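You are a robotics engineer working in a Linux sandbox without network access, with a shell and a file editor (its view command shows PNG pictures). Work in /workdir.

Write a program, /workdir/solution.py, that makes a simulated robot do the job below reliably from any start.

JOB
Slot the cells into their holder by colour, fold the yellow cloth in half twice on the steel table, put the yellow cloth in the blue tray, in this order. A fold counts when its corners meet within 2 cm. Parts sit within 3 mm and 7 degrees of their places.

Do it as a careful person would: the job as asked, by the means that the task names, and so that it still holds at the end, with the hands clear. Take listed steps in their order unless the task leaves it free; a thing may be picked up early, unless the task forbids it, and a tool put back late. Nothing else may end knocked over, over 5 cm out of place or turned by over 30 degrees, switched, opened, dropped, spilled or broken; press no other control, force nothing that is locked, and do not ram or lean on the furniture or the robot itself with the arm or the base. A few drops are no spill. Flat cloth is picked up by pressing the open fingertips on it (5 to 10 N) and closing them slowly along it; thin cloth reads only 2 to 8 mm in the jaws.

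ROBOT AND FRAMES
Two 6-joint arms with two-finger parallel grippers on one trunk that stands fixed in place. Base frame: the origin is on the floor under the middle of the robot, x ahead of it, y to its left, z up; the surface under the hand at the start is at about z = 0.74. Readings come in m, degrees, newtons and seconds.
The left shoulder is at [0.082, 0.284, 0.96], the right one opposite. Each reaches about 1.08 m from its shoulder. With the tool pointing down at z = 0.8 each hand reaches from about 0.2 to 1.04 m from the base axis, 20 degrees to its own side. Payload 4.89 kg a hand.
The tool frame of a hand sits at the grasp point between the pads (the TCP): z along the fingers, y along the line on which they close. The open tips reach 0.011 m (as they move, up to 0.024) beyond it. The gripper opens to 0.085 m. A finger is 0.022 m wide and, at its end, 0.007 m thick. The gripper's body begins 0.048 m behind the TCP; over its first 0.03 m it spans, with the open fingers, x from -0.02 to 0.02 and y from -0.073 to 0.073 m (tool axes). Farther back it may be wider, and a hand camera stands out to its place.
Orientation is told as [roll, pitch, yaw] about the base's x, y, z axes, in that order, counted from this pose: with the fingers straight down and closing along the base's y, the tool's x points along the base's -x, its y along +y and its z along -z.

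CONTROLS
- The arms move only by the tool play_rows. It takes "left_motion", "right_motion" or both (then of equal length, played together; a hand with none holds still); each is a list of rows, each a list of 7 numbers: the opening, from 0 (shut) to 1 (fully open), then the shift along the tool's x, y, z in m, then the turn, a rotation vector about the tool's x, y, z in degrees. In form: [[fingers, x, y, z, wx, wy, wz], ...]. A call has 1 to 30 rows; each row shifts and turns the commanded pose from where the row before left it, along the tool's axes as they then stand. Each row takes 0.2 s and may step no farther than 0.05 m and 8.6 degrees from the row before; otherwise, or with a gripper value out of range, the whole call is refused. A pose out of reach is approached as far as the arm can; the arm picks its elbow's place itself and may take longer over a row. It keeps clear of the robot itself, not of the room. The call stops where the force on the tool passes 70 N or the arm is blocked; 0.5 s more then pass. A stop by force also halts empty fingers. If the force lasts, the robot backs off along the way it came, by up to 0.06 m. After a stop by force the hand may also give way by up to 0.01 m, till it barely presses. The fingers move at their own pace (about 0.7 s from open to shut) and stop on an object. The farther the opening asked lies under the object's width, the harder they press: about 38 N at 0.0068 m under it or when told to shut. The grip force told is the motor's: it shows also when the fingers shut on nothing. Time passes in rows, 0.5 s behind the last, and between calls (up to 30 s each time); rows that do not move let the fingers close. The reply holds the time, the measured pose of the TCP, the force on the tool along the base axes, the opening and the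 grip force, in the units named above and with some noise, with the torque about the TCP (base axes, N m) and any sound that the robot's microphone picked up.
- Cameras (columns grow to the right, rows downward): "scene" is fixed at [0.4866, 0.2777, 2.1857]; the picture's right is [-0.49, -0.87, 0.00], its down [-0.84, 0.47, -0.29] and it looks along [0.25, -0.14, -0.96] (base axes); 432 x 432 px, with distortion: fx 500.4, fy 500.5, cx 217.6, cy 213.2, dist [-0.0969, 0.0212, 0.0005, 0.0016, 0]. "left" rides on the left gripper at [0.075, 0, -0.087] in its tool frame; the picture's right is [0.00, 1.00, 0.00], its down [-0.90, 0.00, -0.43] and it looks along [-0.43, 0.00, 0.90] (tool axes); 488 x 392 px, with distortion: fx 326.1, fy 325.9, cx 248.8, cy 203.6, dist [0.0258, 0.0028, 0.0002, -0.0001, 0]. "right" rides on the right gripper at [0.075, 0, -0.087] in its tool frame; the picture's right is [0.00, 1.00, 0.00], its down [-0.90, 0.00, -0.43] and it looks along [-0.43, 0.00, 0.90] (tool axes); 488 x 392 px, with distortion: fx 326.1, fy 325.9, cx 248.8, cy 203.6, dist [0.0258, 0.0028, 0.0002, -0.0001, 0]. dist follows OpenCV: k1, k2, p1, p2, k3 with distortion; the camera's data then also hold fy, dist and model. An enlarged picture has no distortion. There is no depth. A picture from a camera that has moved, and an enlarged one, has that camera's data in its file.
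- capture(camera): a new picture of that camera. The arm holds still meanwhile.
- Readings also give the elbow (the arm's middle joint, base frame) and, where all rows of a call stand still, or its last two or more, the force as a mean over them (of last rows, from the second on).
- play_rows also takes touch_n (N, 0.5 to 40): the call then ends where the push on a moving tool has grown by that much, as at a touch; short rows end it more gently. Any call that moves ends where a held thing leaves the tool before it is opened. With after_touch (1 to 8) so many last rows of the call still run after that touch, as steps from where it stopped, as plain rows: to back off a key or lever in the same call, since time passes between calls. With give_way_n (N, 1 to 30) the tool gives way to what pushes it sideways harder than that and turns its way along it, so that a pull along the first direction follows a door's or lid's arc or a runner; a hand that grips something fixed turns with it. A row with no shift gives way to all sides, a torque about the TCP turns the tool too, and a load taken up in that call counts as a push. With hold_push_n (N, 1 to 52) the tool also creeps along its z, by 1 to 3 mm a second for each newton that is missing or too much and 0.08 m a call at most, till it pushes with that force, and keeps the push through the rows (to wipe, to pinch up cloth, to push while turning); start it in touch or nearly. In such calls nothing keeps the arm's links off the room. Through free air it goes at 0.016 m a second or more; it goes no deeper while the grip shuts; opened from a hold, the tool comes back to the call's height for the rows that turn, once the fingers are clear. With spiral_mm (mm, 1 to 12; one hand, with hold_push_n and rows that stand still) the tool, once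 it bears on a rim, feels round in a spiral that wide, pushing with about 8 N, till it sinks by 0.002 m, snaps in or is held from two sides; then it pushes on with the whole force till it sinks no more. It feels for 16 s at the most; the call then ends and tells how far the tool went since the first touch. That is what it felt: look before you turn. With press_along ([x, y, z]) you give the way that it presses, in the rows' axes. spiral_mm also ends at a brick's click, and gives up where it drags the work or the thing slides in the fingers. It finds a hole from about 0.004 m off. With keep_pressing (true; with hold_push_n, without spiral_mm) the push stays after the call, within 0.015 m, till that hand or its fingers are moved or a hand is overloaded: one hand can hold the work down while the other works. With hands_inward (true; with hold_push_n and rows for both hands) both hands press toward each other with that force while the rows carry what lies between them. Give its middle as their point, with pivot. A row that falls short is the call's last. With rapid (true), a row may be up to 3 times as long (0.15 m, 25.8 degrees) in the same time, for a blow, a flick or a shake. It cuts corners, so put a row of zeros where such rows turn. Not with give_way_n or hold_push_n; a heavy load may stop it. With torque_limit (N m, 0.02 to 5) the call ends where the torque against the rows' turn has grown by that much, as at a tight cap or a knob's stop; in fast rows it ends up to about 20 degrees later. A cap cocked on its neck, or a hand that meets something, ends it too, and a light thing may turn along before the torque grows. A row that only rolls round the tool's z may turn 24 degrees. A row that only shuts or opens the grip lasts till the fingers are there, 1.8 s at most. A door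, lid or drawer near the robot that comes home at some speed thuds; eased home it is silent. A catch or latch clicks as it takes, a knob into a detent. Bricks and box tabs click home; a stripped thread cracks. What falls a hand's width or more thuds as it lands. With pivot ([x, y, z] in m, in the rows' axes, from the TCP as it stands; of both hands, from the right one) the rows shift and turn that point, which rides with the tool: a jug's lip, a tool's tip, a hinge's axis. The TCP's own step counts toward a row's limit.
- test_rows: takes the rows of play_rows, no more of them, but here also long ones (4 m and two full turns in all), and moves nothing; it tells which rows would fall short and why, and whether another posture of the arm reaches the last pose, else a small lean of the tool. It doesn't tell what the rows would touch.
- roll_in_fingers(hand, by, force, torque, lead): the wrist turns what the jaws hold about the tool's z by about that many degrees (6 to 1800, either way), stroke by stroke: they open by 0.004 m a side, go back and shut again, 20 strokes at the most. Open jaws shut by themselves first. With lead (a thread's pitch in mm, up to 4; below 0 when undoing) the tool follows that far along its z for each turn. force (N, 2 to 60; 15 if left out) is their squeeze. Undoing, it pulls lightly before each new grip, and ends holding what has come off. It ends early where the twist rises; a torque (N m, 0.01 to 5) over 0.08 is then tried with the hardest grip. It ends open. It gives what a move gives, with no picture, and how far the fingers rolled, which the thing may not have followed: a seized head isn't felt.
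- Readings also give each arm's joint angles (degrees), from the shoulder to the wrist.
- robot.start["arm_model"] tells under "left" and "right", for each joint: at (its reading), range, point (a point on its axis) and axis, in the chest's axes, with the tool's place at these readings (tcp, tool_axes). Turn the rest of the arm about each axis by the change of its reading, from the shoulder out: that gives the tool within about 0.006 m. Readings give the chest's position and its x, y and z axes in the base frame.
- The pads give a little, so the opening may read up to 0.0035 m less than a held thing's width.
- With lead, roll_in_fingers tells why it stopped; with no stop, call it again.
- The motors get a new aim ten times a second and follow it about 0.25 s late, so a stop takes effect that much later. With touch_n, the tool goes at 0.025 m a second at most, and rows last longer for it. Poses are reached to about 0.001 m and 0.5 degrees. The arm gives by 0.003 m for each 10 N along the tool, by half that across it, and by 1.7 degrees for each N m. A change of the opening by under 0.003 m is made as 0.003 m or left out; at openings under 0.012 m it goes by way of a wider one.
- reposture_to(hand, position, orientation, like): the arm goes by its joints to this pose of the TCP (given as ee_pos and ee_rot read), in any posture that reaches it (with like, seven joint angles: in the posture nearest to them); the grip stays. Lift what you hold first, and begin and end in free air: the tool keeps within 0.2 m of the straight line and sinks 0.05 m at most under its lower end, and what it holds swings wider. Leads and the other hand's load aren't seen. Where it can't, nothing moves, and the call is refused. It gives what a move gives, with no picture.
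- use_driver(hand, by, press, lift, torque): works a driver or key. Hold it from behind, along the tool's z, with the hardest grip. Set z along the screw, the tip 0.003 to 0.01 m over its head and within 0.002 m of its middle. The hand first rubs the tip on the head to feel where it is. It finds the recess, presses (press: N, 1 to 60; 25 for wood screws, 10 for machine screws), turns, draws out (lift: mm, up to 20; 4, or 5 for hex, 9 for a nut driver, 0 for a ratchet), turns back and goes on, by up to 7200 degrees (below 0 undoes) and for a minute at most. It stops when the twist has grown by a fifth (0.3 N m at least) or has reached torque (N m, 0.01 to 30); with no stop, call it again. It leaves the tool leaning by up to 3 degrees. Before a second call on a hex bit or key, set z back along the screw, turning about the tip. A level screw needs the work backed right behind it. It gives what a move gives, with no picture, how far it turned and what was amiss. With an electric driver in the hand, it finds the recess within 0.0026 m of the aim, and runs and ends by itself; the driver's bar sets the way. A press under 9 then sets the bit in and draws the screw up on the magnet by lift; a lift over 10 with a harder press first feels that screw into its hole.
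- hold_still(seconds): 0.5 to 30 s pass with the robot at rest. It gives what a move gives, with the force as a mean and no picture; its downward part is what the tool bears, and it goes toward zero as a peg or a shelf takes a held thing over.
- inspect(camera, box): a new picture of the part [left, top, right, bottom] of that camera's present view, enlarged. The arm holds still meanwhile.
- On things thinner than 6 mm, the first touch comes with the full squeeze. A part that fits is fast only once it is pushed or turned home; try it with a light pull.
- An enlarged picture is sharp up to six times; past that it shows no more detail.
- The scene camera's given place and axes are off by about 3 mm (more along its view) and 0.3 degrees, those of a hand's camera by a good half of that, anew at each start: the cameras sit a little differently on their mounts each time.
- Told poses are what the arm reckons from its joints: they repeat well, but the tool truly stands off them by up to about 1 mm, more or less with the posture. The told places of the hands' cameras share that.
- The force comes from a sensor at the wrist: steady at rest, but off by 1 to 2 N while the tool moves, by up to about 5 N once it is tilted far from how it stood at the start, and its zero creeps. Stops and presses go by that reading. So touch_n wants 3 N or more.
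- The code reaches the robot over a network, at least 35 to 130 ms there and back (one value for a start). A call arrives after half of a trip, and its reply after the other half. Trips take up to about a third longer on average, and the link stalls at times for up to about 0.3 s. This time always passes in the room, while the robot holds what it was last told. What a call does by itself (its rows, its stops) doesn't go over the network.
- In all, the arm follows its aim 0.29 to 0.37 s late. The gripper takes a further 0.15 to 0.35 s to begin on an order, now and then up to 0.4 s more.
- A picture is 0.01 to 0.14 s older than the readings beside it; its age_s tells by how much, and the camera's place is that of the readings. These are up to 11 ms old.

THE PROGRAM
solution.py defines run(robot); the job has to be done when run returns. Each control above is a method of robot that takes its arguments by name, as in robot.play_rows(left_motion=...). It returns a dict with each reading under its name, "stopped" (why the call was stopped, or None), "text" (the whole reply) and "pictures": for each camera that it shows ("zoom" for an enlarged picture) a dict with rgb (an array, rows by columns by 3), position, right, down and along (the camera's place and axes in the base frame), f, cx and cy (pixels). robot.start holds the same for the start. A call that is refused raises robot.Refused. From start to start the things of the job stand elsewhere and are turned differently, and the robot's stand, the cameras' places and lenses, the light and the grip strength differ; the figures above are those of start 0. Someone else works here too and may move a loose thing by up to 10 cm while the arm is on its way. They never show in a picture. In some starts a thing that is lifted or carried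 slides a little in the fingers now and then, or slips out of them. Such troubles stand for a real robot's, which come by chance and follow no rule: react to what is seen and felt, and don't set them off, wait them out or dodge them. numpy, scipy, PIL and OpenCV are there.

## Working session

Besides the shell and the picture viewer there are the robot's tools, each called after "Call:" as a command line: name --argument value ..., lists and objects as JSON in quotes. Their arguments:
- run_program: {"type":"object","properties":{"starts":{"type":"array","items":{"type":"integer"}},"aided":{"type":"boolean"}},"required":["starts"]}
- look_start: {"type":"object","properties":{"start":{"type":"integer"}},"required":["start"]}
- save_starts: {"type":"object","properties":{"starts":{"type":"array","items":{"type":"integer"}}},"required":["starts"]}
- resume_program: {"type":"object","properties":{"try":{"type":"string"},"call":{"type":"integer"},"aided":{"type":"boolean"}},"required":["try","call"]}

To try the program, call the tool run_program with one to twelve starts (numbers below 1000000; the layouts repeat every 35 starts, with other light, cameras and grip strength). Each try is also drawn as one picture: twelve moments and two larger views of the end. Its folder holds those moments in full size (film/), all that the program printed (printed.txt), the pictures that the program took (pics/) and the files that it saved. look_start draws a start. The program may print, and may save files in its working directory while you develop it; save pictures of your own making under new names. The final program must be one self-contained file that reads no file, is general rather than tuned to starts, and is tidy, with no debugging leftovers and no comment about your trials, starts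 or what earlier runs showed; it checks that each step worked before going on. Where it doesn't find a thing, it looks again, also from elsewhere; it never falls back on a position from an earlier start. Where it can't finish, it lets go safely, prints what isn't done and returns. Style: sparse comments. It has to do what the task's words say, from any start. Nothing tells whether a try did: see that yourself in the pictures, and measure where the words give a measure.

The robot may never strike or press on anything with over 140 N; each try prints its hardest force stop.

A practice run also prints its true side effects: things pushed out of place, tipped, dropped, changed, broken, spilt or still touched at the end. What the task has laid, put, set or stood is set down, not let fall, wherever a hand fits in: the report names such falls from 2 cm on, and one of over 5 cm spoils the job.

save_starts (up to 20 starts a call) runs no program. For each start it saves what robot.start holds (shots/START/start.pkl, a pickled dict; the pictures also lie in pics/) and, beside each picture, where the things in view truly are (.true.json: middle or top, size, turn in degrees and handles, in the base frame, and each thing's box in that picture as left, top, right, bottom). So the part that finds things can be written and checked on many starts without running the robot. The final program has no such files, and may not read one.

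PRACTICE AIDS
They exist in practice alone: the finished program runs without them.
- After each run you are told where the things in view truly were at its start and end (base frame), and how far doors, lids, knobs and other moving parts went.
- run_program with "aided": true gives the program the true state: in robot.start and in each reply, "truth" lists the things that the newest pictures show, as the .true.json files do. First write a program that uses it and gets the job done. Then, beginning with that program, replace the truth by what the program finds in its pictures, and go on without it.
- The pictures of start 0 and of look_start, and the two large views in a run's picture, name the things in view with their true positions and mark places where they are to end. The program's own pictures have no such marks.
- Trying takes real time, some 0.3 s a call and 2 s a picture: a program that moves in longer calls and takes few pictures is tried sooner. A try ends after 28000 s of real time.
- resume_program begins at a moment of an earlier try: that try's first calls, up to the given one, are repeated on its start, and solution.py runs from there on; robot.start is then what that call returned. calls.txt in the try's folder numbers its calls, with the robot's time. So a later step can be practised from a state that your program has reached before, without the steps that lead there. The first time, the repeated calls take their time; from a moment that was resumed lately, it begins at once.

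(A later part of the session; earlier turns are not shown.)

```bash
cd /workdir && cat src/a_base.py src/b_sight.py
```

```text
"""Slots the cells into their holder, folds the cloth twice and lays it in the tray."""
import contextlib
import itertools

import cv2
import numpy as np
from scipy import ndimage
from scipy.optimize import linear_sum_assignment, minimize
from scipy.spatial.transform import Rotation

HANDS = ("left", "right")
SIDE = {"left": 1, "right": -1}
UP = np.array([0.0, 0.0, 1.0])
OPEN = 0.085


class Trouble(Exception):
    """A step did not work."""


# ---------------------------------------------------------------- geometry

def unit(v):
    return np.asarray(v, float) / np.linalg.norm(v)


def heading(degrees):
    return np.array([np.cos(np.radians(degrees)), np.sin(np.radians(degrees))])


def bearing(v):
    return float(np.degrees(np.arctan2(v[1], v[0])))


def wrap(degrees, period=360):
    return (degrees + period / 2) % period - period / 2


def across(v):
    return np.array([-v[1], v[0]])


def at(xy, z):
    xy = np.asarray(xy, float)[..., :2]
    return np.concatenate([xy, np.broadcast_to(z, xy.shape[:-1])[..., None]], -1)


def turn(axis, degrees):
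    return Rotation.from_euler(axis, degrees, degrees=True).as_matrix()


def downward(yaw=0.0, lean=0.0):
    """Fingers down; a positive lean takes the wrist toward the camera's side."""
    return turn("z", yaw) @ turn("y", -lean) @ np.diag([-1.0, 1.0, -1.0])


def forward(hand, dip, yaw=0.0, toe=0.0):
    """Fingers ahead and dipped, one above the other, the camera on the outer side."""
    s = SIDE[hand]
    return turn("z", yaw) @ turn("y", dip) @ turn("z", -s * toe) @ turn("y", -90) @ downward(-90 * s)


def tip_length(width):
    f = width / OPEN
    return 0.0245 - 0.0135 * f * (0.2 + 0.8 * f)


def by_tips(point, rot, width=0.0):
    """The pose that puts the middle of the fingertips at the point."""
    return np.asarray(point, float) - rot[:, 2] * tip_length(width), rot


# ---------------------------------------------------------------- pictures

# Columns: brightness, red over green, yellow over blue; all of logarithms.
TONES = np.array([[1 / 3, 1, 0.5], [1 / 3, -1, 0.5], [1 / 3, 0, -1]], np.float32)


def read(image, pixels):
    flat = np.asarray(pixels, np.float32).reshape(-1, 2)
    padded = np.pad(flat, ((0, -len(flat) % 512), (0, 0))).reshape(-1, 512, 2)
    got = cv2.remap(image, padded, None, cv2.INTER_LINEAR, borderMode=cv2.BORDER_REPLICATE)
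    return got.reshape(-1, *image.shape[2:])[:len(flat)].reshape(np.shape(pixels)[:-1] + image.shape[2:])


class View:
    """A picture with its camera."""

    def __init__(self, picture, fingers=False):
        self.tones = np.log(np.asarray(picture["rgb"], np.float32) + 6) @ TONES
        self.origin = np.array(picture["position"], float)
        self.axes = np.array([picture["right"], picture["down"], picture["along"]], float)
        self.focal = np.array([picture["f"], picture.get("fy", picture["f"])], float)
        self.centre = np.array([picture["cx"], picture["cy"]], float)
        self.dist = np.zeros(5) if picture.get("dist") is None else np.array(picture["dist"], float)
        self.size = np.array(self.tones.shape[1::-1])
        self.fingers = fingers

    def slopes(self, points):
        c = (np.asarray(points, float) - self.origin) @ self.axes.T
        return np.clip(c[..., :2] / np.maximum(c[..., 2:], 1e-3), -1.5, 1.5)

    def project(self, points):
        n = self.slopes(points)
        x, y = n[..., 0], n[..., 1]
        k1, k2, p1, p2, k3 = self.dist
        r = x * x + y * y
        bent = np.stack([x * k + 2 * p1 * x * y + p2 * (r + 2 * x * x),
                         y * k + 2 * p2 * x * y + p1 * (r + 2 * y * y)], -1)
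        return bent * self.focal + self.centre

    def shows(self, points):
        px = self.project(points)
        inside = ((px >= 1) & (px <= self.size - 2)).all(-1)
        if self.fingers:
            n = self.slopes(points)
            inside &= (n[..., 1] < 0.085) | (np.abs(n[..., 0]) < 0.3)
        return inside

    def sample(self, points):
        return read(self.tones, self.project(points))

    def scale(self, point):
        """Pixels to the metre at the point."""
        return self.focal[0] / np.linalg.norm(point - self.origin)


class Grid:
    """A regular grid on a level plane; rows run along x, columns along y."""

    def __init__(self, low, high, step):
        self.low, self.step = np.array(low, float), step
        shape = np.ceil((np.array(high) - self.low) / step).astype(int)
        self.xy = self.low + step * np.stack(np.meshgrid(*map(np.arange, shape), indexing="ij"), -1)

    def picture(self, view, z):
        points = at(self.xy, z)
        return view.sample(points), view.shows(points)

    def place(self, index):
        return self.low + self.step * np.asarray(index, float)

    def index(self, xy):
        return np.round((np.asarray(xy)[..., :2] - self.low) / self.step).astype(int)


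# ---------------------------------------------------------------- the robot

class Arms:
    """Moves the hands through poses in the base frame."""

    def __init__(self, robot):
        self.robot = robot
        self.state = dict(robot.start)
        self.opening = {h: min(OPEN, self.width(h)) for h in HANDS}
        self.model = robot.start["arm_model"]
        self.first = {h: (self.pose(h), View(robot.start["pictures"][h])) for h in HANDS}

    def call(self, name, **args):
        try:
            reply = getattr(self.robot, name)(**args)
        except self.robot.Refused as refusal:
            raise Trouble(f"a call was refused: {refusal}") from None
        self.state.update(reply)
        return reply

    def pose(self, hand):
        tilt = turn("xyz", self.state[hand + "_ee_rot"])
        return np.array(self.state[hand + "_ee_pos"], float), tilt @ downward()

    def width(self, hand):
        return self.state[hand + "_gripper_width"]

    def force(self, hand):
        return np.array(self.state[hand + "_contact_force"], float)

    def joints(self, hand, position, rot):
        """The stretch left in the arm (m) and the angles of its first and last wrist joint."""
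        s = SIDE[hand]
        base = np.array(self.model[hand]["point"][0]) + self.state["chest position"]
        wrist = position - 0.242 * rot[:, 2] - base
        swing = np.arctan2(wrist[1], wrist[0]) + s * np.arcsin(min(1.0, 0.134 / np.hypot(*wrist[:2])))
        out = np.array([np.cos(swing), np.sin(swing), 0.0])
        link = unit(np.cross(rot[:, 2], np.cross(UP, out)))
        reach = wrist - 0.1 * link
        span = np.hypot(reach @ out, reach[2])
        elbow = np.arccos(np.clip((span ** 2 - 0.425 ** 2 - 0.392 ** 2) / (2 * 0.425 * 0.392), -1, 1))
        shoulder = np.arctan2(reach @ out, reach[2]) - np.arctan2(0.392 * np.sin(elbow), 0.425 + 0.392 * np.cos(elbow))
        bend = shoulder + elbow + np.pi / 2 - np.arctan2(link @ out, link[2])
        roll = s * np.arctan2(-rot[:, 1] @ link, -rot[:, 0] @ link)
        return 0.817 - span, np.degrees(bend), np.degrees(roll)

    def reaches(self, hand, position, rot, spare=0.012):
        slack, bend, roll = self.joints(hand, position, rot)
        return spare < slack < 0.6 and bend < 270 and abs(roll) < 168

    def apart(self, poses):
        """Whether the wrists and cameras of two hands that point down keep clear of each other."""
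        parts = []
        for hand, (position, rot, *_) in poses.items():
            out = unit(at(position - self.model[hand]["point"][0], 0.0))
            parts.append(position + np.array([0 * out, -0.1 * out, 0.08 * rot[:, 0]]))
        return len(parts) < 2 or np.linalg.norm(parts[0][:, None] - parts[1], axis=-1).min() > 0.105

    def leg(self, hand, start, end):
        """The turn from one pose to another, rolling the way that the wrist allows."""
        (p0, r0), (p1, r1) = start, end
        z = r0.T @ r1[:, 2]
        axis = np.cross(UP, z)
        tilt = axis / max(np.linalg.norm(axis), 1e-9) * np.arctan2(np.linalg.norm(axis), z[2])
        rest = Rotation.from_rotvec(tilt).as_matrix().T @ r0.T @ r1
        roll = bearing(rest[:2, 0])

        def between(f, roll):
            return p0 + f * (p1 - p0), r0 @ Rotation.from_rotvec(f * tilt).as_matrix() @ turn("z", f * roll)

        mean = (self.joints(hand, p0, r0)[2] + self.joints(hand, p1, r1)[2]) / 2
        roll = min(roll, roll - np.copysign(360, roll),
                   key=lambda r: abs(self.joints(hand, *between(0.5, r))[2] - mean))
        return lambda f: between(f, roll), np.hypot(roll, np.degrees(np.linalg.norm(tilt)))

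    def drawn_in(self, poses):
        """The poses, brought back toward the robot till the arms are long enough for all of them."""
        for back in np.arange(0, 0.3, 0.004):
            nearer = {h: (position - [back, 0, 0], rot) for h, (position, rot) in poses.items()}
            if all(self.joints(h, *pose)[0] > 0.01 for h, pose in nearer.items()):
                return nearer
        return poses

    def move(self, *ways, step=0.045, swing=8.0, rest=0, roughly=False, **options):
        """Each way holds for some hands (position, rotation[, opening]); None keeps a part as it is."""
        hands = [h for h in HANDS if any(h in way for way in ways)]
        now = {h: self.pose(h) for h in hands}
        rows, places = {h: [] for h in hands}, {h: [] for h in hands}
        for way in (*ways, *[{}] * rest):
            ends, legs, count = {}, {}, way.get("rows", 1)
            for h in hands:
                goal = way.get(h, (None, None))
                ends[h] = tuple(old if new is None else np.asarray(new, float) for old, new in zip(now[h], goal))
                if len(goal) > 2:
                    self.opening[h] = goal[2]
            for h, end in (self.drawn_in(ends) if roughly else ends).items():
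                legs[h], angle = self.leg(h, now[h], end)
                length = np.linalg.norm(end[0] - now[h][0])
                count = max(count, int(np.ceil(max(length / way.get("step", step), angle / swing))))
            for h, i in itertools.product(hands, range(count)):
                (p0, r0), now[h] = now[h], legs[h]((i + 1) / count)
                twist = Rotation.from_matrix(r0.T @ now[h][1]).as_rotvec(degrees=True)
                rows[h].append([self.opening[h] / OPEN, *(r0.T @ (now[h][0] - p0)), *twist])
                places[h].append(now[h][0])
        for i in range(0, len(rows[hands[0]]), 30):
            motion = {h + "_motion": np.round(rows[h][i:i + 30], 7).tolist() for h in hands}
            reply = self.call("play_rows", **motion, **options)
            if reply["stopped"] and "touch_n" in options:
                return True
            if reply["stopped"]:
                raise Trouble(reply["stopped"])
            missed = max(np.linalg.norm(self.pose(h)[0] - places[h][:i + 30][-1]) for h in hands)
            if missed > 0.012 and "hold_push_n" not in options:
                note("SHORT", {h: (places[h][:i + 30][-1], self.pose(h)[0]) for h in hands}, [l for l in reply["text"].split("\n") if "reach" in l or "force" in l])  #dbg
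                raise Trouble("a hand fell short of its goal")
        return False

    def look(self, hand, fingers=True):
        return View(self.call("capture", camera=hand)["pictures"][hand], fingers)

    def zoom(self, hand, point, radius):
        """An enlarged picture of what lies within the radius of the point."""
        position, rot = self.pose(hand)
        (p0, r0), whole = self.first[hand]
        seen = p0 + r0 @ rot.T @ (point - position)
        half = whole.focal[0] * radius / np.linalg.norm(seen - whole.origin) * whole.size / whole.size[1]
        half = np.clip(half, whole.size / 12, whole.size / 2 - 1)
        middle = np.clip(whole.project(seen), half, whole.size - half)
        box = [int(round(v)) for v in (*(middle - half), *(middle + half))]
        return View(self.call("inspect", camera=hand, box=box)["pictures"]["zoom"])

    def viewpoint(self, hand, point, distance, yaw=0.0, lean=0.0):
        """A pose from which the point shows clear of the fingers; it leans more where reach is short."""
        (p0, r0), whole = self.first[hand]
        offset = r0.T @ (whole.origin - p0 + distance * unit(whole.axes[2] - 0.19 * whole.axes[1]))
        for extra in range(0, 45, 5):
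            rot = downward(yaw, lean + extra)
            position = point - rot @ offset
            if self.reaches(hand, position, rot):
                return position, rot
        return None


# ---------------------------------------------------------------- fitting shapes to pictures

def contrast(view, ends, blur):
    """The step in tone across each of the segments; blur is in pixels."""
    image = cv2.GaussianBlur(view.tones, (0, 0), blur)
    px = view.project(ends).astype(np.float32)
    start, run = px[..., :1, :], px[..., 1:, :] - px[..., :1, :]
    normal = run[..., ::-1] * np.float32([-blur, blur]) / (np.linalg.norm(run, axis=-1, keepdims=True) + 1e-6)
    spots = start + np.linspace(0.15, 0.85, 6, dtype=np.float32)[:, None] * run
    steps = read(image, spots + normal) - read(image, spots - normal)
    halves = steps[..., :3, :].mean(-2), steps[..., 3:, :].mean(-2)
    agreed = np.sqrt(np.maximum((halves[0] * halves[1]) @ np.float32([1, 0.5, 0.3]), 0))
    return agreed / (agreed + 0.06)


def search(score, start, spans, first=9, blur=0.0006, finest=0.00035):
    """The best parameters on grids that shrink along with the blur (m) handed to score."""
    best, spans, count = np.array(start, float), np.array(spans, float), np.broadcast_to(first, len(start))
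    for _ in range(6):
        axes = [np.linspace(-s, s, n) if s else [0.0] for s, n in zip(spans, count)]
        trials = best + np.array(list(itertools.product(*axes)))
        values = score(trials, max(blur, finest))
        best = trials[np.argmax(values)]
        spans, count, blur = spans * 2.6 / (count - 1), np.full(len(best), 5), blur * 0.7
    return best, float(values.max())


def ring(length, width):
    """The sides of a level rectangle about the origin."""
    corners = at(np.array([[-1, -1], [1, -1], [1, 1], [-1, 1]]) * [length / 2, width / 2], 0.0)
    return np.stack([corners, np.roll(corners, -1, 0)], 1)


def placed(shape, origins, rots):
    return np.einsum("nij,...j->n...i", rots, shape) + origins.reshape(len(rots), *[1] * (shape.ndim - 1), 3)


def fit_level(view, shape, xy, z, yaw, reach, swing, **options):
    """Fits segments that lie on a level plane; gives their place, turn and score."""
    scale = view.scale(at(xy, z))

    def score(trials, blur):
        ends = placed(shape, at(trials[:, :2], z), turn("z", trials[:, 2:]))
        return (contrast(view, ends, max(0.8, blur * scale)) * view.shows(ends).all(-1)).mean(-1)

    best, value = search(score, [*xy[:2], yaw], [reach, reach, swing], **options)
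    return best[:2], best[2], value


def is_cloth(t):
    return (t[..., 2] > 0.6) & (np.abs(t[..., 1] - 0.14 * t[..., 2]) < 0.16)


def is_wood(t):
    return (np.abs(t[..., 2] - 0.65) < 0.33) & (np.abs(t[..., 1] - 0.5 * t[..., 2]) < 0.11)


def is_blue(t):
    return (t[..., 2] < -0.3) & (t[..., 1] < -0.1)


def disc(radius):
    size = 2 * int(round(radius)) + 1
    return cv2.getStructuringElement(cv2.MORPH_ELLIPSE, (size, size))


def vote(views, grid, z, test):
    """Where most of the views that show a spot of the plane pass the test there."""
    tally = 0
    for view in views:
        tones, shown = grid.picture(view, z)
        tally = tally + shown * (2 * test(tones) - 1)
    return tally > 0


def outlines(mask, grid, closing=0.004, opening=0.003):
    """The outlines of the mask's patches in the base frame, the largest first."""
    mask = cv2.morphologyEx(mask.astype(np.uint8), cv2.MORPH_CLOSE, disc(closing / grid.step))
    mask = cv2.morphologyEx(mask, cv2.MORPH_OPEN, disc(opening / grid.step))
    found = cv2.findContours(mask, cv2.RETR_EXTERNAL, cv2.CHAIN_APPROX_NONE)[0]
    return [grid.place(c[:, 0, ::-1]).astype(np.float32) for c in sorted(found, key=cv2.contourArea, reverse=True)]


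def bounds(outline):
    """The middle of the smallest rectangle round the points, its sizes along x and y, and its turn."""
    middle, size, angle = cv2.minAreaRect(np.float32(outline))
    yaw = wrap(angle, 90)
    return np.array(middle), np.array(size if round((angle - yaw) / 90) % 2 == 0 else size[::-1]), yaw


# ---------------------------------------------------------------- the table and what stands on it

ROOM = Grid((0.35, -0.85), (1.25, 0.85), 0.002)
HOLDER = np.array([0.096, 0.208, 0.026])
HOLES = at([(x, 0.0403 * k) for x in (0.0265, -0.0157) for k in (2, 1, 0, -1, -2)], 0.0)
TAGS = HOLES - [0.0142, 0, 0]
SLOTS = np.concatenate([ring(0.0138, 0.0138)[None] + HOLES[:, None, None],
                        ring(0.010, 0.022)[None] + TAGS[:, None, None]], 1)


def find_edge(views, top, limit):
    """The x of the table's front edge, which lies nearer than the limit."""
    total = count = 0
    for view in views:
        tones, shown = ROOM.picture(view, top)
        shown = ndimage.binary_erosion(shown, iterations=4)
        total = total + shown * np.clip(ndimage.gaussian_filter1d(tones[..., 0], 1.5, 0, order=1), -0.03, 0.03)
        count = count + shown
    x = ROOM.xy[:, 0, 0]
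    return float(x[np.argmax(np.abs((total / np.maximum(count, 1)).sum(1)) * (x < limit))])


def find_tray(views, top):
    """Its middle and turn; the cloth may cut it into two patches."""
    patches = outlines(vote(views, ROOM, top + 0.02, is_blue), ROOM, opening=0.006)[:5]
    for parts in (*itertools.combinations(patches, 2), *itertools.combinations(patches, 1)):
        middle, size, yaw = bounds(np.vstack(parts))
        if size.min() > 0.2 and size.max() < 0.255 and max(map(cv2.contourArea, parts)) > 0.005:
            return middle, yaw
    return None


def find_holder(views, top):
    """Wooden patches of the holder's size, the nearest first."""
    found = [bounds(o) for o in outlines(vote(views, ROOM, top + HOLDER[2], is_wood), ROOM, 0.012, 0.012)]
    found = [(middle + heading(yaw) * (size[0] - HOLDER[0]) / 2, yaw)
             for middle, size, yaw in found if np.abs(size - HOLDER[:2]).max() < 0.04]
    return sorted(found, key=lambda f: f[0][0])


def table_tone(view, point):
    """The tone of the bare table round the point."""
    around = at(Grid(point[:2] - 0.07, point[:2] + 0.07, 0.004).xy, point[2])
    tones = view.sample(around)[view.shows(around)]
    grey = tones[np.abs(tones[:, 1:]).max(1) < 0.2]
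    return np.median(grey, 0) if len(grey) else np.array([4.5, 0.0, 0.0])


# ---------------------------------------------------------------- cells

# A cell's frame sits in the middle of its cap's top; the label faces -x.
CELL, CAP, TALL = 0.0122, 0.0113, 0.048
SIDES = at([heading(180 + 90 * k) for k in range(4)], 0.0).round()


def box(upper, lower):
    """The edges of a stretch of the cell, and the normals of the two faces at each."""
    edges, normals = [], []
    for side, after in zip(SIDES, np.roll(SIDES, -1, 0)):
        a, b = (side - after) * CELL / 2, (side + after) * CELL / 2
        edges += [(a - upper * UP, b - upper * UP), (b - upper * UP, b - lower * UP), (a - lower * UP, b - lower * UP)]
        normals += [(side, UP), (side, after), (side, -UP)]
    return np.array(edges), np.array(normals)


CAP_BOX, GLASS_BOX = box(0, CAP), box(CAP, TALL)
LABEL = ring(0.0052, 0.0111) @ turn("y", 90) + [-0.0063, 0, -0.0171]


def box_score(view, shape, origins, rots, blur):
    ends, normals = placed(shape[0], origins, rots), placed(shape[1], 0 * origins, rots)
    sight = view.origin - ends[:, :, :1]
    facing = (normals * sight).sum(-1).max(-1) / np.linalg.norm(sight[:, :, 0], axis=-1)
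    weight = np.clip(facing * 8, 0, 1) * view.shows(ends).all(-1)
    steps = contrast(view, ends, max(0.7, blur * view.scale(origins[0])))
    return (steps * weight).sum(-1) / np.maximum(weight.sum(-1), 5)


def cap_tone(view, origin, rot):
    spots = at(list(itertools.product((-0.0025, 0, 0.0025), repeat=2)), 0.0)
    return np.median(view.sample(origin + spots @ rot.T), 0)


def unlike(a, b):
    return float(np.linalg.norm((np.asarray(a) - b) * [0.6, 1, 0.7]))


def fit_cap(views, origin, yaw, reach, swing, **options):
    """Fits a cap whose top is level and at the origin's height."""
    def score(trials, blur):
        origins, rots = at(trials[:, :2], origin[2]), turn("z", trials[:, 2:])
        return np.mean([box_score(v, CAP_BOX, origins, rots, blur) for v in views], 0)

    best, value = search(score, [*origin[:2], yaw], [reach, reach, swing], **options)
    return at(best, origin[2]), best[2], value


def cap_spots(views, grid, z):
    """Places on the plane where the views agree on a square of a cap's size, the clearest first."""
    half, span = CELL / 2 / grid.step, np.arange(-8, 9.0)
    total, count = 0, 0
    for view in views:
        tones, shown = grid.picture(view, z)
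        shown = ndimage.binary_erosion(shown, iterations=6)
        answers = []
        for yaw in range(0, 90, 15):
            sides = []
            for normal in map(heading, yaw + 90 * np.arange(4)):
                out = span[:, None] * normal[0] + span * normal[1] - half
                along = span[:, None] * normal[1] - span * normal[0]
                kernel = out * np.exp(-out ** 2 / 1.2 - (along / (0.75 * half)) ** 4)
                kernel = np.where(kernel > 0, kernel / kernel[kernel > 0].sum(), kernel / -kernel[kernel < 0].sum())
                step = cv2.filter2D(tones, -1, kernel.astype(np.float32))
                sides.append(np.log1p(np.sqrt(step ** 2 @ np.float32([1, 0.5, 0.3])) / 0.03))
            answers.append(shown * (np.mean(sides, 0) + np.min(sides, 0)) / 2)
        total, count = total + np.array(answers), count + shown
    total = total / (count + 0.4)
    best = total.max(0)
    peaks = np.argwhere((best == ndimage.maximum_filter(best, int(3 * half))) & (best > 0.9))
    return [(at(grid.place(p), z), 15.0 * total[:, p[0], p[1]].argmax(), best[tuple(p)])
            for p in sorted(peaks, key=lambda p: -best[tuple(p)])]


def lettering(view, origin, rot):
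    """For each side of the cell, how much dark print shows where a label would be; nan if unseen."""
    marks = np.full(4, np.nan)
    u, z = np.meshgrid(np.linspace(-0.005, 0.005, 50), np.linspace(-0.0143, -0.0198, 28))
    for k, side in enumerate(SIDES):
        points = origin + (side * CELL / 2 + u[..., None] * np.cross(UP, side) + z[..., None] * UP) @ rot.T
        if rot @ side @ unit(view.origin - points[14, 25]) > 0.22 and view.shows(points).all():
            patch = cv2.GaussianBlur(view.sample(points)[..., 0], (0, 0), 0.8)
            marks[k] = cv2.morphologyEx(patch, cv2.MORPH_BLACKHAT, np.ones((1, 11), np.uint8))[4:-4].mean()
    return marks


def body_side(view, origin, yaw):
    """For a lying cell, how well its glass fits in each of the four ways that it may point."""
    rots = turn("z", yaw + 90 * np.arange(4)[:, None]) @ turn("y", -90)
    return box_score(view, GLASS_BOX, origin - CELL / 2 * UP + CAP / 2 * rots[:, :, 2], rots, 0.0004)


def between_fingers(view, position, rot):
    """How far along the tool's y the middle of the jaws shows, by the edges of their light plates."""
    y = np.arange(-200, 201) * 0.0001
    face = np.array([[(0.011, v, z) for v in y] for z in np.linspace(-0.002, 0.005, 15)])
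    slope = ndimage.gaussian_filter1d(view.sample(position + face @ rot.T)[..., 0].mean(0), 2, order=1)
    middles, scales = np.array(list(itertools.product(y[140:261], np.arange(0.85, 1.15, 0.01)))).T
    edges = middles[:, None] + scales[:, None] * [-0.0124, -0.0074, 0.0074, 0.0124]
    return middles[np.argmax(np.sqrt(np.maximum(np.interp(edges, y, slope) * [1, -1, 1, -1], 0)).sum(1))]


def fit_label(view, origin, rot, way, reach):
    """How far along the way the held cell's label shows from where it should be."""
    shape = np.concatenate([LABEL, CAP_BOX[0][[0, 2]]]) @ rot.T

    def score(trials, blur):
        return contrast(view, shape + (origin + trials * way)[:, None, None], blur * view.scale(origin)).mean(-1)

    return search(score, [0.0], [reach], first=61, blur=0.0002, finest=0.00015)[0][0]
```

```bash
cd /workdir && cat src/c_bench.py src/d_cells.py
```

```text
# ---------------------------------------------------------------- the workplace

# Points round the gripper and its camera, in the tool frame.
HULL = np.array(list(itertools.product([0.1], (-0.03, 0.03), (-0.11, -0.065)))
                + list(itertools.product((-0.03, 0.03), (-0.073, 0.073), [-0.05]))
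                + list(itertools.product((-0.06, 0.06), (-0.06, 0.06), [-0.2])))


class Bench:
    """Knows where the table, the holder and the tray are."""

    def __init__(self, arms):
        self.arms, self.top, self.skew = arms, 0.74, 0.0
        self.edge = self.tray = self.holder = self.tags = None

    def explore(self):
        views = []
        for shift in ((0, 0, 0), (0.05, -0.1, 0.05), (-0.1, 0.1, 0.08)):
            views += self.overview(np.array(shift))
            self.tray = find_tray(views, self.top)
            if self.tray and find_holder(views, self.top):
                break
        else:
            raise Trouble("the tray or the holder is not in sight")
        self.edge = find_edge(views, self.top, self.tray[0][0] - 0.13)
        self.feel_top([self.edge + 0.035, self.tray[0][1]])
        self.edge = find_edge(views, self.top, self.tray[0][0] - 0.13)
        self.feel_edge(self.tray[0][1] + 0.1)
        self.study_holder(views)
        note("bench", self.top, self.edge, self.tray, self.holder)  #dbg

    def overview(self, shift=(0, 0, 0)):
        views = []
        for x, y in ((0.56, 0.2), (0.68, -0.02), (0.62, -0.24)):
            self.arms.move({h: (np.add([x, y + 0.3 * SIDE[h], self.top + 0.38], shift), downward(0, -5), OPEN)
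                            for h in HANDS})
            views += [self.arms.look(h) for h in HANDS]
        return views

    def parked(self, hand):
        return np.array([0.5, 0.52 * SIDE[hand], self.top + 0.3]), downward()

    def withdraw(self, hand):
        """Opens the hand a little and takes it up and away; a step that fails does not end this."""
        arms = self.arms
        position, rot = arms.pose(hand)
        goals = [(None, None, 0.022)] * (arms.opening[hand] < 0.02)
        if position[2] < self.top + 0.06 and abs(rot[2, 2]) < 0.6:
            position = position - [0.03, 0, 0]
            goals.append((position, None))
        if position[2] < self.top + 0.16:
            goals.append((at(position, self.top + 0.16), None))
        for goal in (*goals, (*self.parked(hand), OPEN)):
            with contextlib.suppress(Trouble):
                arms.move({hand: goal}, rest=2 * (goal[0] is None), roughly=goal[0] is not None)

    def feel_top(self, xy):
        arms = self.arms
        arms.move({"right": (at(xy, self.top + 0.12), downward(), 0.0)}, {"right": (at(xy, self.top + 0.05), None)})
        if not arms.move({"right": (at(xy, self.top), None)}, step=0.003, touch_n=4):
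            raise Trouble("the table is not where it seemed")
        self.top = arms.pose("right")[0][2] - tip_length(0)
        arms.move({"right": (at(xy, self.top + 0.1), None)})

    def feel_edge(self, y):
        arms, z = self.arms, self.top + 0.012
        arms.move(*[{"right": ([self.edge - 0.035, y, z + rise], downward(), 0.0)} for rise in (0.1, 0.025)])
        early = arms.move({"right": ([self.edge - 0.03, y, z], None)}, step=0.005, touch_n=5)
        if early or not arms.move({"right": ([self.edge + 0.01, y, z], None)}, step=0.004, touch_n=4):
            raise Trouble("the table's edge is not where it seemed")
        self.edge = arms.pose("right")[0][0] + 0.011
        note("edge", self.edge)  #dbg
        arms.move({"right": ([self.edge - 0.03, y, z], None)}, {"right": ([self.edge - 0.03, y, z + 0.15], None)},
                  {"right": (*self.parked("right"), OPEN)})

    def register(self, view):
        """Shifts the camera's given place so that the table's edge shows where it was felt."""
        grid = Grid((self.edge - 0.012, view.origin[1] - 0.25), (self.edge + 0.012, view.origin[1] + 0.25), 0.0005)
        tones, shown = grid.picture(view, self.top)
        bare = (shown & ~is_cloth(tones)).all(0)
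        if bare.sum() > 100:
            slope = np.abs(ndimage.gaussian_filter1d(np.median(tones[:, bare, 0], 1), 2, order=1))
            if slope.max() > 0.02:
                self.skew = grid.xy[np.argmax(slope), 0, 0] + 0.0008 - self.edge
        view.origin[0] -= self.skew

    def study_holder(self, views):
        """Reads the places of the holes and the colours of their tags from close by."""
        z = self.top + HOLDER[2]
        for xy, yaw in find_holder(views, self.top):
            view = self.view_of("left", at(xy, z), 0.24, -5)
            xy, yaw, score = fit_level(view, np.vstack(SLOTS), xy, z, yaw, 0.014, 6, first=(21, 21, 7), blur=0.001)
            note("holder", xy, yaw, score)  #dbg
            if score > 0.5:
                self.holder = at(xy, z), yaw
                if self.tags is None:
                    table = table_tone(view, at(xy - [0.05, 0], self.top))
                    self.tags = [cap_tone(view, p, np.eye(3)) - table for p in at(xy, z) + TAGS @ turn("z", yaw).T]
                return
        raise Trouble("the holder's holes cannot be made out")

    def hole(self, slot):
        return self.holder[0] + turn("z", self.holder[1]) @ HOLES[slot]

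    def on_holder(self, point, margin=0.0):
        return (np.abs((point - self.holder[0]) @ turn("z", self.holder[1]))[:2] < HOLDER[:2] / 2 + margin).all()

    def allows(self, hand, position, rot):
        """Whether the pose is in reach and clear of the sloping leaflet behind the holder."""
        hull = position + HULL @ rot.T
        limit = self.holder[0][0] + 0.06 + 0.33 * (hull[:, 2] - self.top)
        return self.arms.reaches(hand, position, rot) and (hull[:, 0] < limit).all()

    def view_of(self, hand, point, distance, lean, yaw=0.0):
        pose = self.arms.viewpoint(hand, point, distance, yaw, lean)
        if pose is None:
            raise Trouble("no place to look from")
        self.arms.move({hand: (*pose, OPEN)})
        return self.arms.look(hand)


# ---------------------------------------------------------------- slotting the cells

JAWS = 0.022
GRIP = 0.013
HOVER = 0.06
LEANS = range(0, 36, 5)


class Cell:
    """The middle of the cap's upper face, and the hand's yaw that has the camera on the label's
    side or, if the cell lies, at the cap's end."""

    def __init__(self, origin, yaw, lying=False):
        self.origin, self.yaw, self.lying = origin, yaw, lying

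    def turned(self, degrees):
        return Cell(self.origin, self.yaw + degrees, self.lying)

    def tips(self):
        if self.lying:
            return self.origin + at(heading(self.yaw) * (GRIP - CAP / 2), -0.0045)
        return self.origin - GRIP * UP

    def grasp(self, lean, rise=0.0):
        return by_tips(self.tips() + rise * UP, downward(self.yaw, lean), CELL)

    def footprint(self):
        along = np.linspace(0, TALL - CAP, 5) * self.lying
        return self.origin[:2] + along[:, None] * heading(self.yaw)


class Cells:
    def __init__(self, arms, bench):
        self.arms, self.bench = arms, bench
        self.seen, self.missing = {}, list(range(len(HOLES)))
        self.held = None

    def slot_all(self, cloth):
        """If a cell is nowhere to be seen, one side of the cloth after another is turned back."""
        for side in (90, 90, 170, 10, None):
            for slot in list(self.missing):
                self.slot(slot)
            self.check()
            if not self.missing:
                return
            self.survey()
            if side and not set(self.missing) <= set(self.seen):
                cloth.turn_back(heading(side))
        raise Trouble(f"{len(self.missing)} of the cells are not in their holes")

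    def slot(self, slot):
        troubles = 0
        for _ in range(8):
            try:
                if slot not in self.seen:
                    self.survey()
                if slot not in self.seen or self.advance(slot):
                    return
            except Trouble as trouble:
                print("Trying a cell again:", trouble)
                note("TROUBLE", slot, trouble)  #dbg
                self.let_go()
                self.seen.pop(slot, None)
                troubles += 1
                if troubles == 3:
                    return

    def advance(self, slot):
        """Slots the cell or, where no one grip serves for that, sets it down in a better way."""
        cell = self.examine(slot)
        goal = Cell(self.bench.hole(slot) + 0.03 * UP, self.bench.holder[1])
        direct = [lean for lean in LEANS if self.can("left", cell, lean) and self.can("left", goal, lean)]
        note("slot", slot, cell.origin, cell.yaw, cell.lying, direct[:1], self.room(slot, cell))  #dbg
        if direct and not cell.lying and self.room(slot, cell) > 0:
            self.insert(slot, direct[0], self.pick("left", slot, cell, direct[0], labelled=True))
            self.missing.remove(slot)
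            return True
        turns = (0, 180) if cell.lying else (0, 90, 180, 270)
        grips = [(h, k, lean) for h in HANDS for lean in LEANS for k in turns if self.can(h, cell.turned(k), lean)]
        if not grips:
            raise Trouble("a cell is out of reach")
        upright = [g for g in grips if g[1:] == (0, 30)] if cell.lying else []
        hand, k, lean = max(upright or grips, key=lambda g: min(0, self.room(slot, cell.turned(g[1]))))
        self.pick(hand, slot, cell.turned(k), lean)
        if upright:
            self.held = hand, False, lean - 90
            self.seen[slot] = self.put_down((150, -150, 130, -130))
        else:
            self.seen[slot] = self.put_down((k, k - 30, k + 30, k - 60, k + 60)).turned(-k)
        if hand == "right":
            self.travel(hand, *self.bench.parked(hand))
        return False

    def can(self, hand, cell, lean):
        return all(self.bench.allows(hand, *cell.grasp(lean, rise)) for rise in (0, HOVER))

    def others(self, slot=None):
        return np.vstack([[9.0, 9.0]] + [cell.footprint() for s, cell in self.seen.items() if s != slot])

    def room(self, slot, cell):
        """The gap between the open fingers and the nearest other cell."""
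        near = np.abs((self.others(slot) - cell.tips()[:2]) @ turn("z", cell.yaw)[:2, :2])
        return np.linalg.norm(np.maximum(near - [0.011, JAWS / 2 + 0.007], 0), axis=1).min() - 0.009

    def survey(self):
        """Finds the cells that are not yet slotted and tells them apart by the tags' colours."""
        bench, views = self.bench, []
        middle = bench.holder[0]
        for x, ys in ((bench.edge + 0.1, (0.27, 0.09, -0.09, -0.27)), (middle[0] - 0.04, (-0.27, -0.09, 0.09, 0.27))):
            views += [bench.view_of("left", np.array([x, middle[1] + y, bench.top]), 0.36, -10) for y in ys]
        grid = Grid((bench.edge - 0.01, middle[1] - 0.42), (middle[0] + 0.08, middle[1] + 0.42), 0.0015)
        self.seen = {}
        for height in (TALL, CELL):
            wanted = [slot for slot in self.missing if slot not in self.seen]
            if wanted:
                self.seen.update(self.match(views, grid, height, wanted))

    def match(self, views, grid, height, wanted):
        bench, cells, costs = self.bench, [], []
        spots = [s for s in cap_spots(views, grid, bench.top + height) if not bench.on_holder(s[0], 0.003)]
        for origin, yaw, clarity in spots[:30]:
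            near = [v for v in views if v.shows(origin)]
            origin, yaw, _ = fit_cap(near, origin, yaw, 0.002, 15, first=5)
            tone = np.median([cap_tone(v, origin, np.eye(3)) - table_tone(v, at(origin, bench.top)) for v in near], 0)
            cells.append(Cell(origin, yaw, height < TALL))
            costs.append([min(unlike(tone, bench.tags[slot]) - 0.5 * clarity + 0.55, 0) for slot in wanted])
        pairs = zip(*linear_sum_assignment(np.reshape(costs, (len(cells), len(wanted)))))
        pairs = list(pairs); note("match", height, [(wanted[j], *cells[i].origin[:2].round(3), round(costs[i][j], 2)) for i, j in pairs])  #dbg
        return {wanted[j]: cells[i] for i, j in pairs if costs[i][j] < 0}

    def has_colour(self, tone, slot):
        gaps = [unlike(tone, tag) for tag in self.bench.tags]
        return gaps[slot] < min(min(gaps) + 0.2, 0.6)

    def confirm(self, view, slot, cell):
        """Fits the cap in a close picture and checks its colour."""
        origin, yaw, score = fit_cap([view], cell.origin, cell.yaw, 0.007, 16, first=(21, 21, 5))
        tone = cap_tone(view, origin, np.eye(3)) - table_tone(view, at(origin, self.bench.top))
        note("  confirm", origin, yaw, score, tone, unlike(tone, self.bench.tags[slot]))  #dbg
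        if score < 0.45 or not self.has_colour(tone, slot):
            raise Trouble("it is not where it was")
        return Cell(origin, yaw, cell.lying)

    def examine(self, slot):
        """Looks at two sides at a time till it is plain where the label or the glass points."""
        cell = self.seen[slot]
        toward = bearing(cell.origin[:2] - [0.06, 0.3])
        marks, glass = np.full(4, np.nan), np.zeros(4)
        for _ in range(4):
            unseen, point = np.isnan(marks), at(cell.origin, self.bench.top + 0.035)
            angles = cell.yaw + 45 + 90 * np.flatnonzero(unseen | np.roll(unseen, -1))
            poses = (self.arms.viewpoint("left", point, 0.185, angle, 15)
                     for angle in sorted(angles, key=lambda angle: abs(wrap(angle - toward))))
            pose = next(filter(None, poses), None)
            if pose is None or unseen.sum() < 2:
                break
            self.travel("left", *pose, JAWS)
            view = self.arms.zoom("left", cell.origin - 0.01 * UP, 0.055 if cell.lying else 0.03)
            cell = self.confirm(view, slot, cell)
            marks = np.fmax(marks, lettering(view, cell.origin, turn("z", cell.yaw)))
            glass += body_side(view, cell.origin, cell.yaw)
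            if not cell.lying and np.nan_to_num(marks).max() > 0.06:
                break
        note("  marks", marks, glass)  #dbg
        self.seen[slot] = cell.turned(90 * np.argmax(glass if cell.lying else np.nan_to_num(marks, nan=0.035)))
        return self.seen[slot]

    def travel(self, hand, position, rot, *opening):
        """Goes to the pose by a way that passes over the cells."""
        here, clear = self.arms.pose(hand)[0], self.bench.top + 0.125
        ways = [{hand: (at(here, clear), None)}] if here[2] < clear - 0.003 else []
        ways.append({hand: (at(position, max(position[2], clear)), rot, *opening)})
        if position[2] < clear:
            ways.append({hand: (position, None)})
        self.arms.move(*ways, rest=1)

    def pick(self, hand, slot, cell, lean, labelled=False):
        """Takes the cell by its cap; gives how far the fingertips are below its top."""
        arms = self.arms
        if hand == "right":
            self.travel("left", *self.bench.parked("left"))
        self.travel(hand, *cell.grasp(lean, HOVER), JAWS)
        view = arms.zoom(hand, cell.origin - 0.008 * UP, 0.025)
        cell = self.confirm(view, slot, cell)
        note("  label", lettering(view, cell.origin, turn("z", cell.yaw)))  #dbg
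        if labelled and not lettering(view, cell.origin, turn("z", cell.yaw))[0] > 0.04:
            raise Trouble("its label is on another side")
        position, rot = cell.grasp(lean)
        arms.move({hand: cell.grasp(lean, GRIP + 0.012)})
        arms.move({hand: (position, rot)}, step=0.005, touch_n=5)
        if arms.pose(hand)[0][2] > position[2] + 0.004:
            raise Trouble("the fingers met something")
        arms.move({hand: (None, None, 0.0)}, rest=1)
        note("  grip", arms.width(hand), arms.force(hand), (arms.pose(hand)[0] - position) @ turn("z", cell.yaw), Rotation.from_matrix(rot.T @ arms.pose(hand)[1]).as_rotvec(degrees=True))  #dbg
        if not 0.008 < arms.width(hand) < 0.014:
            raise Trouble("the fingers missed it")
        self.held = hand, cell.lying, lean
        del self.seen[slot]
        return GRIP + position[2] - arms.pose(hand)[0][2]

    def put_down(self, yaws):
        """Sets the held cell on a free spot near the table's edge."""
        arms, bench = self.arms, self.bench
        hand, lying, lean = self.held
        y = bench.holder[0][1] + (0 if hand == "left" else -0.1)
        farthest = bench.edge + (0.07 if lean < 0 else 0.12)
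        spots = Grid((bench.edge + 0.05, y - 0.08), (farthest, y + 0.2), 0.01).xy.reshape(-1, 2)
        gaps = np.linalg.norm(spots[:, None] - self.others(), axis=-1).min(1)
        order = np.argsort(0.01 * np.abs(spots[:, 1] - y) - np.minimum(gaps, 0.12))
        choices = (Cell(p, yaw, lying) for p in at(spots[order], bench.top + (CELL if lying else TALL)) for yaw in yaws)
        cell = next((c for c in choices if self.can(hand, c, lean)), None)
        if cell is None:
            raise Trouble("there is no place to set it down")
        self.travel(hand, *cell.grasp(lean, 0.014))
        touched = arms.move({hand: cell.grasp(lean, -0.012)}, step=0.003, touch_n=3.5)
        note("  put", touched, cell.origin, cell.yaw, lean, arms.pose(hand)[0] - cell.grasp(lean)[0])  #dbg
        if not touched or arms.width(hand) < 0.005:
            raise Trouble("it has left the fingers")
        self.release(hand)
        return cell

    def release(self, hand):
        self.held = None
        self.arms.move({hand: (None, None, JAWS)}, rest=2)
        self.arms.move({hand: (self.arms.pose(hand)[0] + 0.03 * UP, None)}, step=0.015)

    def let_go(self):
        if self.held and self.arms.width(self.held[0]) > 0.005:
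            with contextlib.suppress(Trouble):
                self.put_down((0, 30, -30, 150, -150))
        self.held = None
        for hand in HANDS:
            if self.arms.pose(hand)[0][2] < self.bench.top + 0.12:
                self.release(hand)
        self.travel("right", *self.bench.parked("right"), OPEN)

    def aim(self, slot, lean, grip):
        """Sees the hole and the held cell in one picture; gives the cell's foot in the tool frame."""
        arms, bench = self.arms, self.bench
        hole, yaw = bench.hole(slot), bench.holder[1]
        self.travel("left", *Cell(hole + (TALL + 0.03) * UP, yaw).grasp(lean))
        position, rot = arms.pose("left")
        if arms.width("left") < 0.005:
            raise Trouble("it has left the fingers")
        view = arms.zoom("left", hole + 0.036 * UP, 0.038)
        xy, _, score = fit_level(view, SLOTS[slot] - HOLES[slot], hole, hole[2], yaw, 0.005, 0, first=21)
        tag = cap_tone(view, at(xy, hole[2]) + turn("z", yaw) @ (TAGS[slot] - HOLES[slot]), np.eye(3))
        note("  hole", xy - hole[:2], score, unlike(tag * [0, 1, 1], bench.tags[slot] * [0, 1, 1]))  #dbg
        if score < 0.65 or unlike(tag * [0, 1, 1], bench.tags[slot] * [0, 1, 1]) > 0.45:
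            return None
        upright = rot @ downward(0, lean).T
        origin = position + rot @ [0, between_fingers(view, position, rot), tip_length(CELL)] + grip * upright[:, 2]
        way = upright[:, 0]
        shift = fit_label(view, origin, upright, way, 0.006)
        note("  held", between_fingers(view, position, rot), shift, 0, arms.width("left"))  #dbg
        if shift < -0.0022:  # it has slid down between the fingers
            way = upright[:, 2]
            shift = fit_label(view, origin, upright, way, 0.011)
            note("  SLID", shift)  #dbg
        bench.holder = bench.holder[0] + at(xy, hole[2]) - hole, yaw
        return (origin + shift * way - TALL * upright[:, 2] - position) @ rot

    def insert(self, slot, lean, grip):
        arms, bench = self.arms, self.bench
        foot = self.aim(slot, lean, grip)
        if foot is None:
            self.put_down((0, 30, -30))
            bench.study_holder(bench.overview())
            raise Trouble("the holder has moved")
        hole, rot = bench.hole(slot), downward(bench.holder[1], lean)

        def depth():
            position, now = arms.pose("left")
            return hole[2] - (position + now @ foot)[2]

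        def miss():  #dbg
            position, now = arms.pose("left"); return (position + now @ foot - hole) * 1000  #dbg
        arms.move({"left": (hole + 0.006 * UP - rot @ foot, rot)}, step=0.02, rest=1)
        note("  near", miss())  #dbg
        arms.move({"left": (hole - 0.024 * UP - rot @ foot, rot)}, step=0.004, touch_n=5)
        note("  insert", bool(arms.state["stopped"]), miss(), arms.force("left"))  #dbg
        if depth() < 0.015:
            arms.move({"left": (arms.pose("left")[0] - (0.021 - depth()) * UP, None)}, step=0.003, touch_n=10)
            note("  PUSH", miss(), arms.force("left"))  #dbg
        if depth() < 0.012 and arms.width("left") > 0.005:
            arms.call("play_rows", left_motion=[[0.0] * 7] * 3, hold_push_n=8, spiral_mm=3,
                      press_along=(-UP @ rot).tolist())
            note("  SPIRAL", miss(), arms.force("left"), arms.state["stopped"])  #dbg
        if depth() < 0.012 or arms.width("left") < 0.005:
            raise Trouble("it missed its hole")
        self.release("left")

    def check(self):
        """Looks whether each hole has the cap of its colour standing over it."""
        bench = self.bench
        self.missing = []
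        for slots in ((0, 1, 5, 6), (2, 3, 4, 7, 8, 9)):
            tops = [bench.hole(slot) + 0.03 * UP for slot in slots]
            view = bench.view_of("left", np.mean(tops, 0), 0.2, -10)
            table = table_tone(view, at(bench.holder[0] - [0.06, 0, 0], bench.top))
            for slot, top in zip(slots, tops):
                origin, _, score = fit_cap([view], top, bench.holder[1], 0.004, 5, first=(13, 13, 3))
                tone = cap_tone(view, origin, np.eye(3)) - table
                note("  check", slot, origin - top, score, unlike(tone, bench.tags[slot]))  #dbg
                if score < 0.45 or not self.has_colour(tone, slot):
                    self.missing.append(slot)
```

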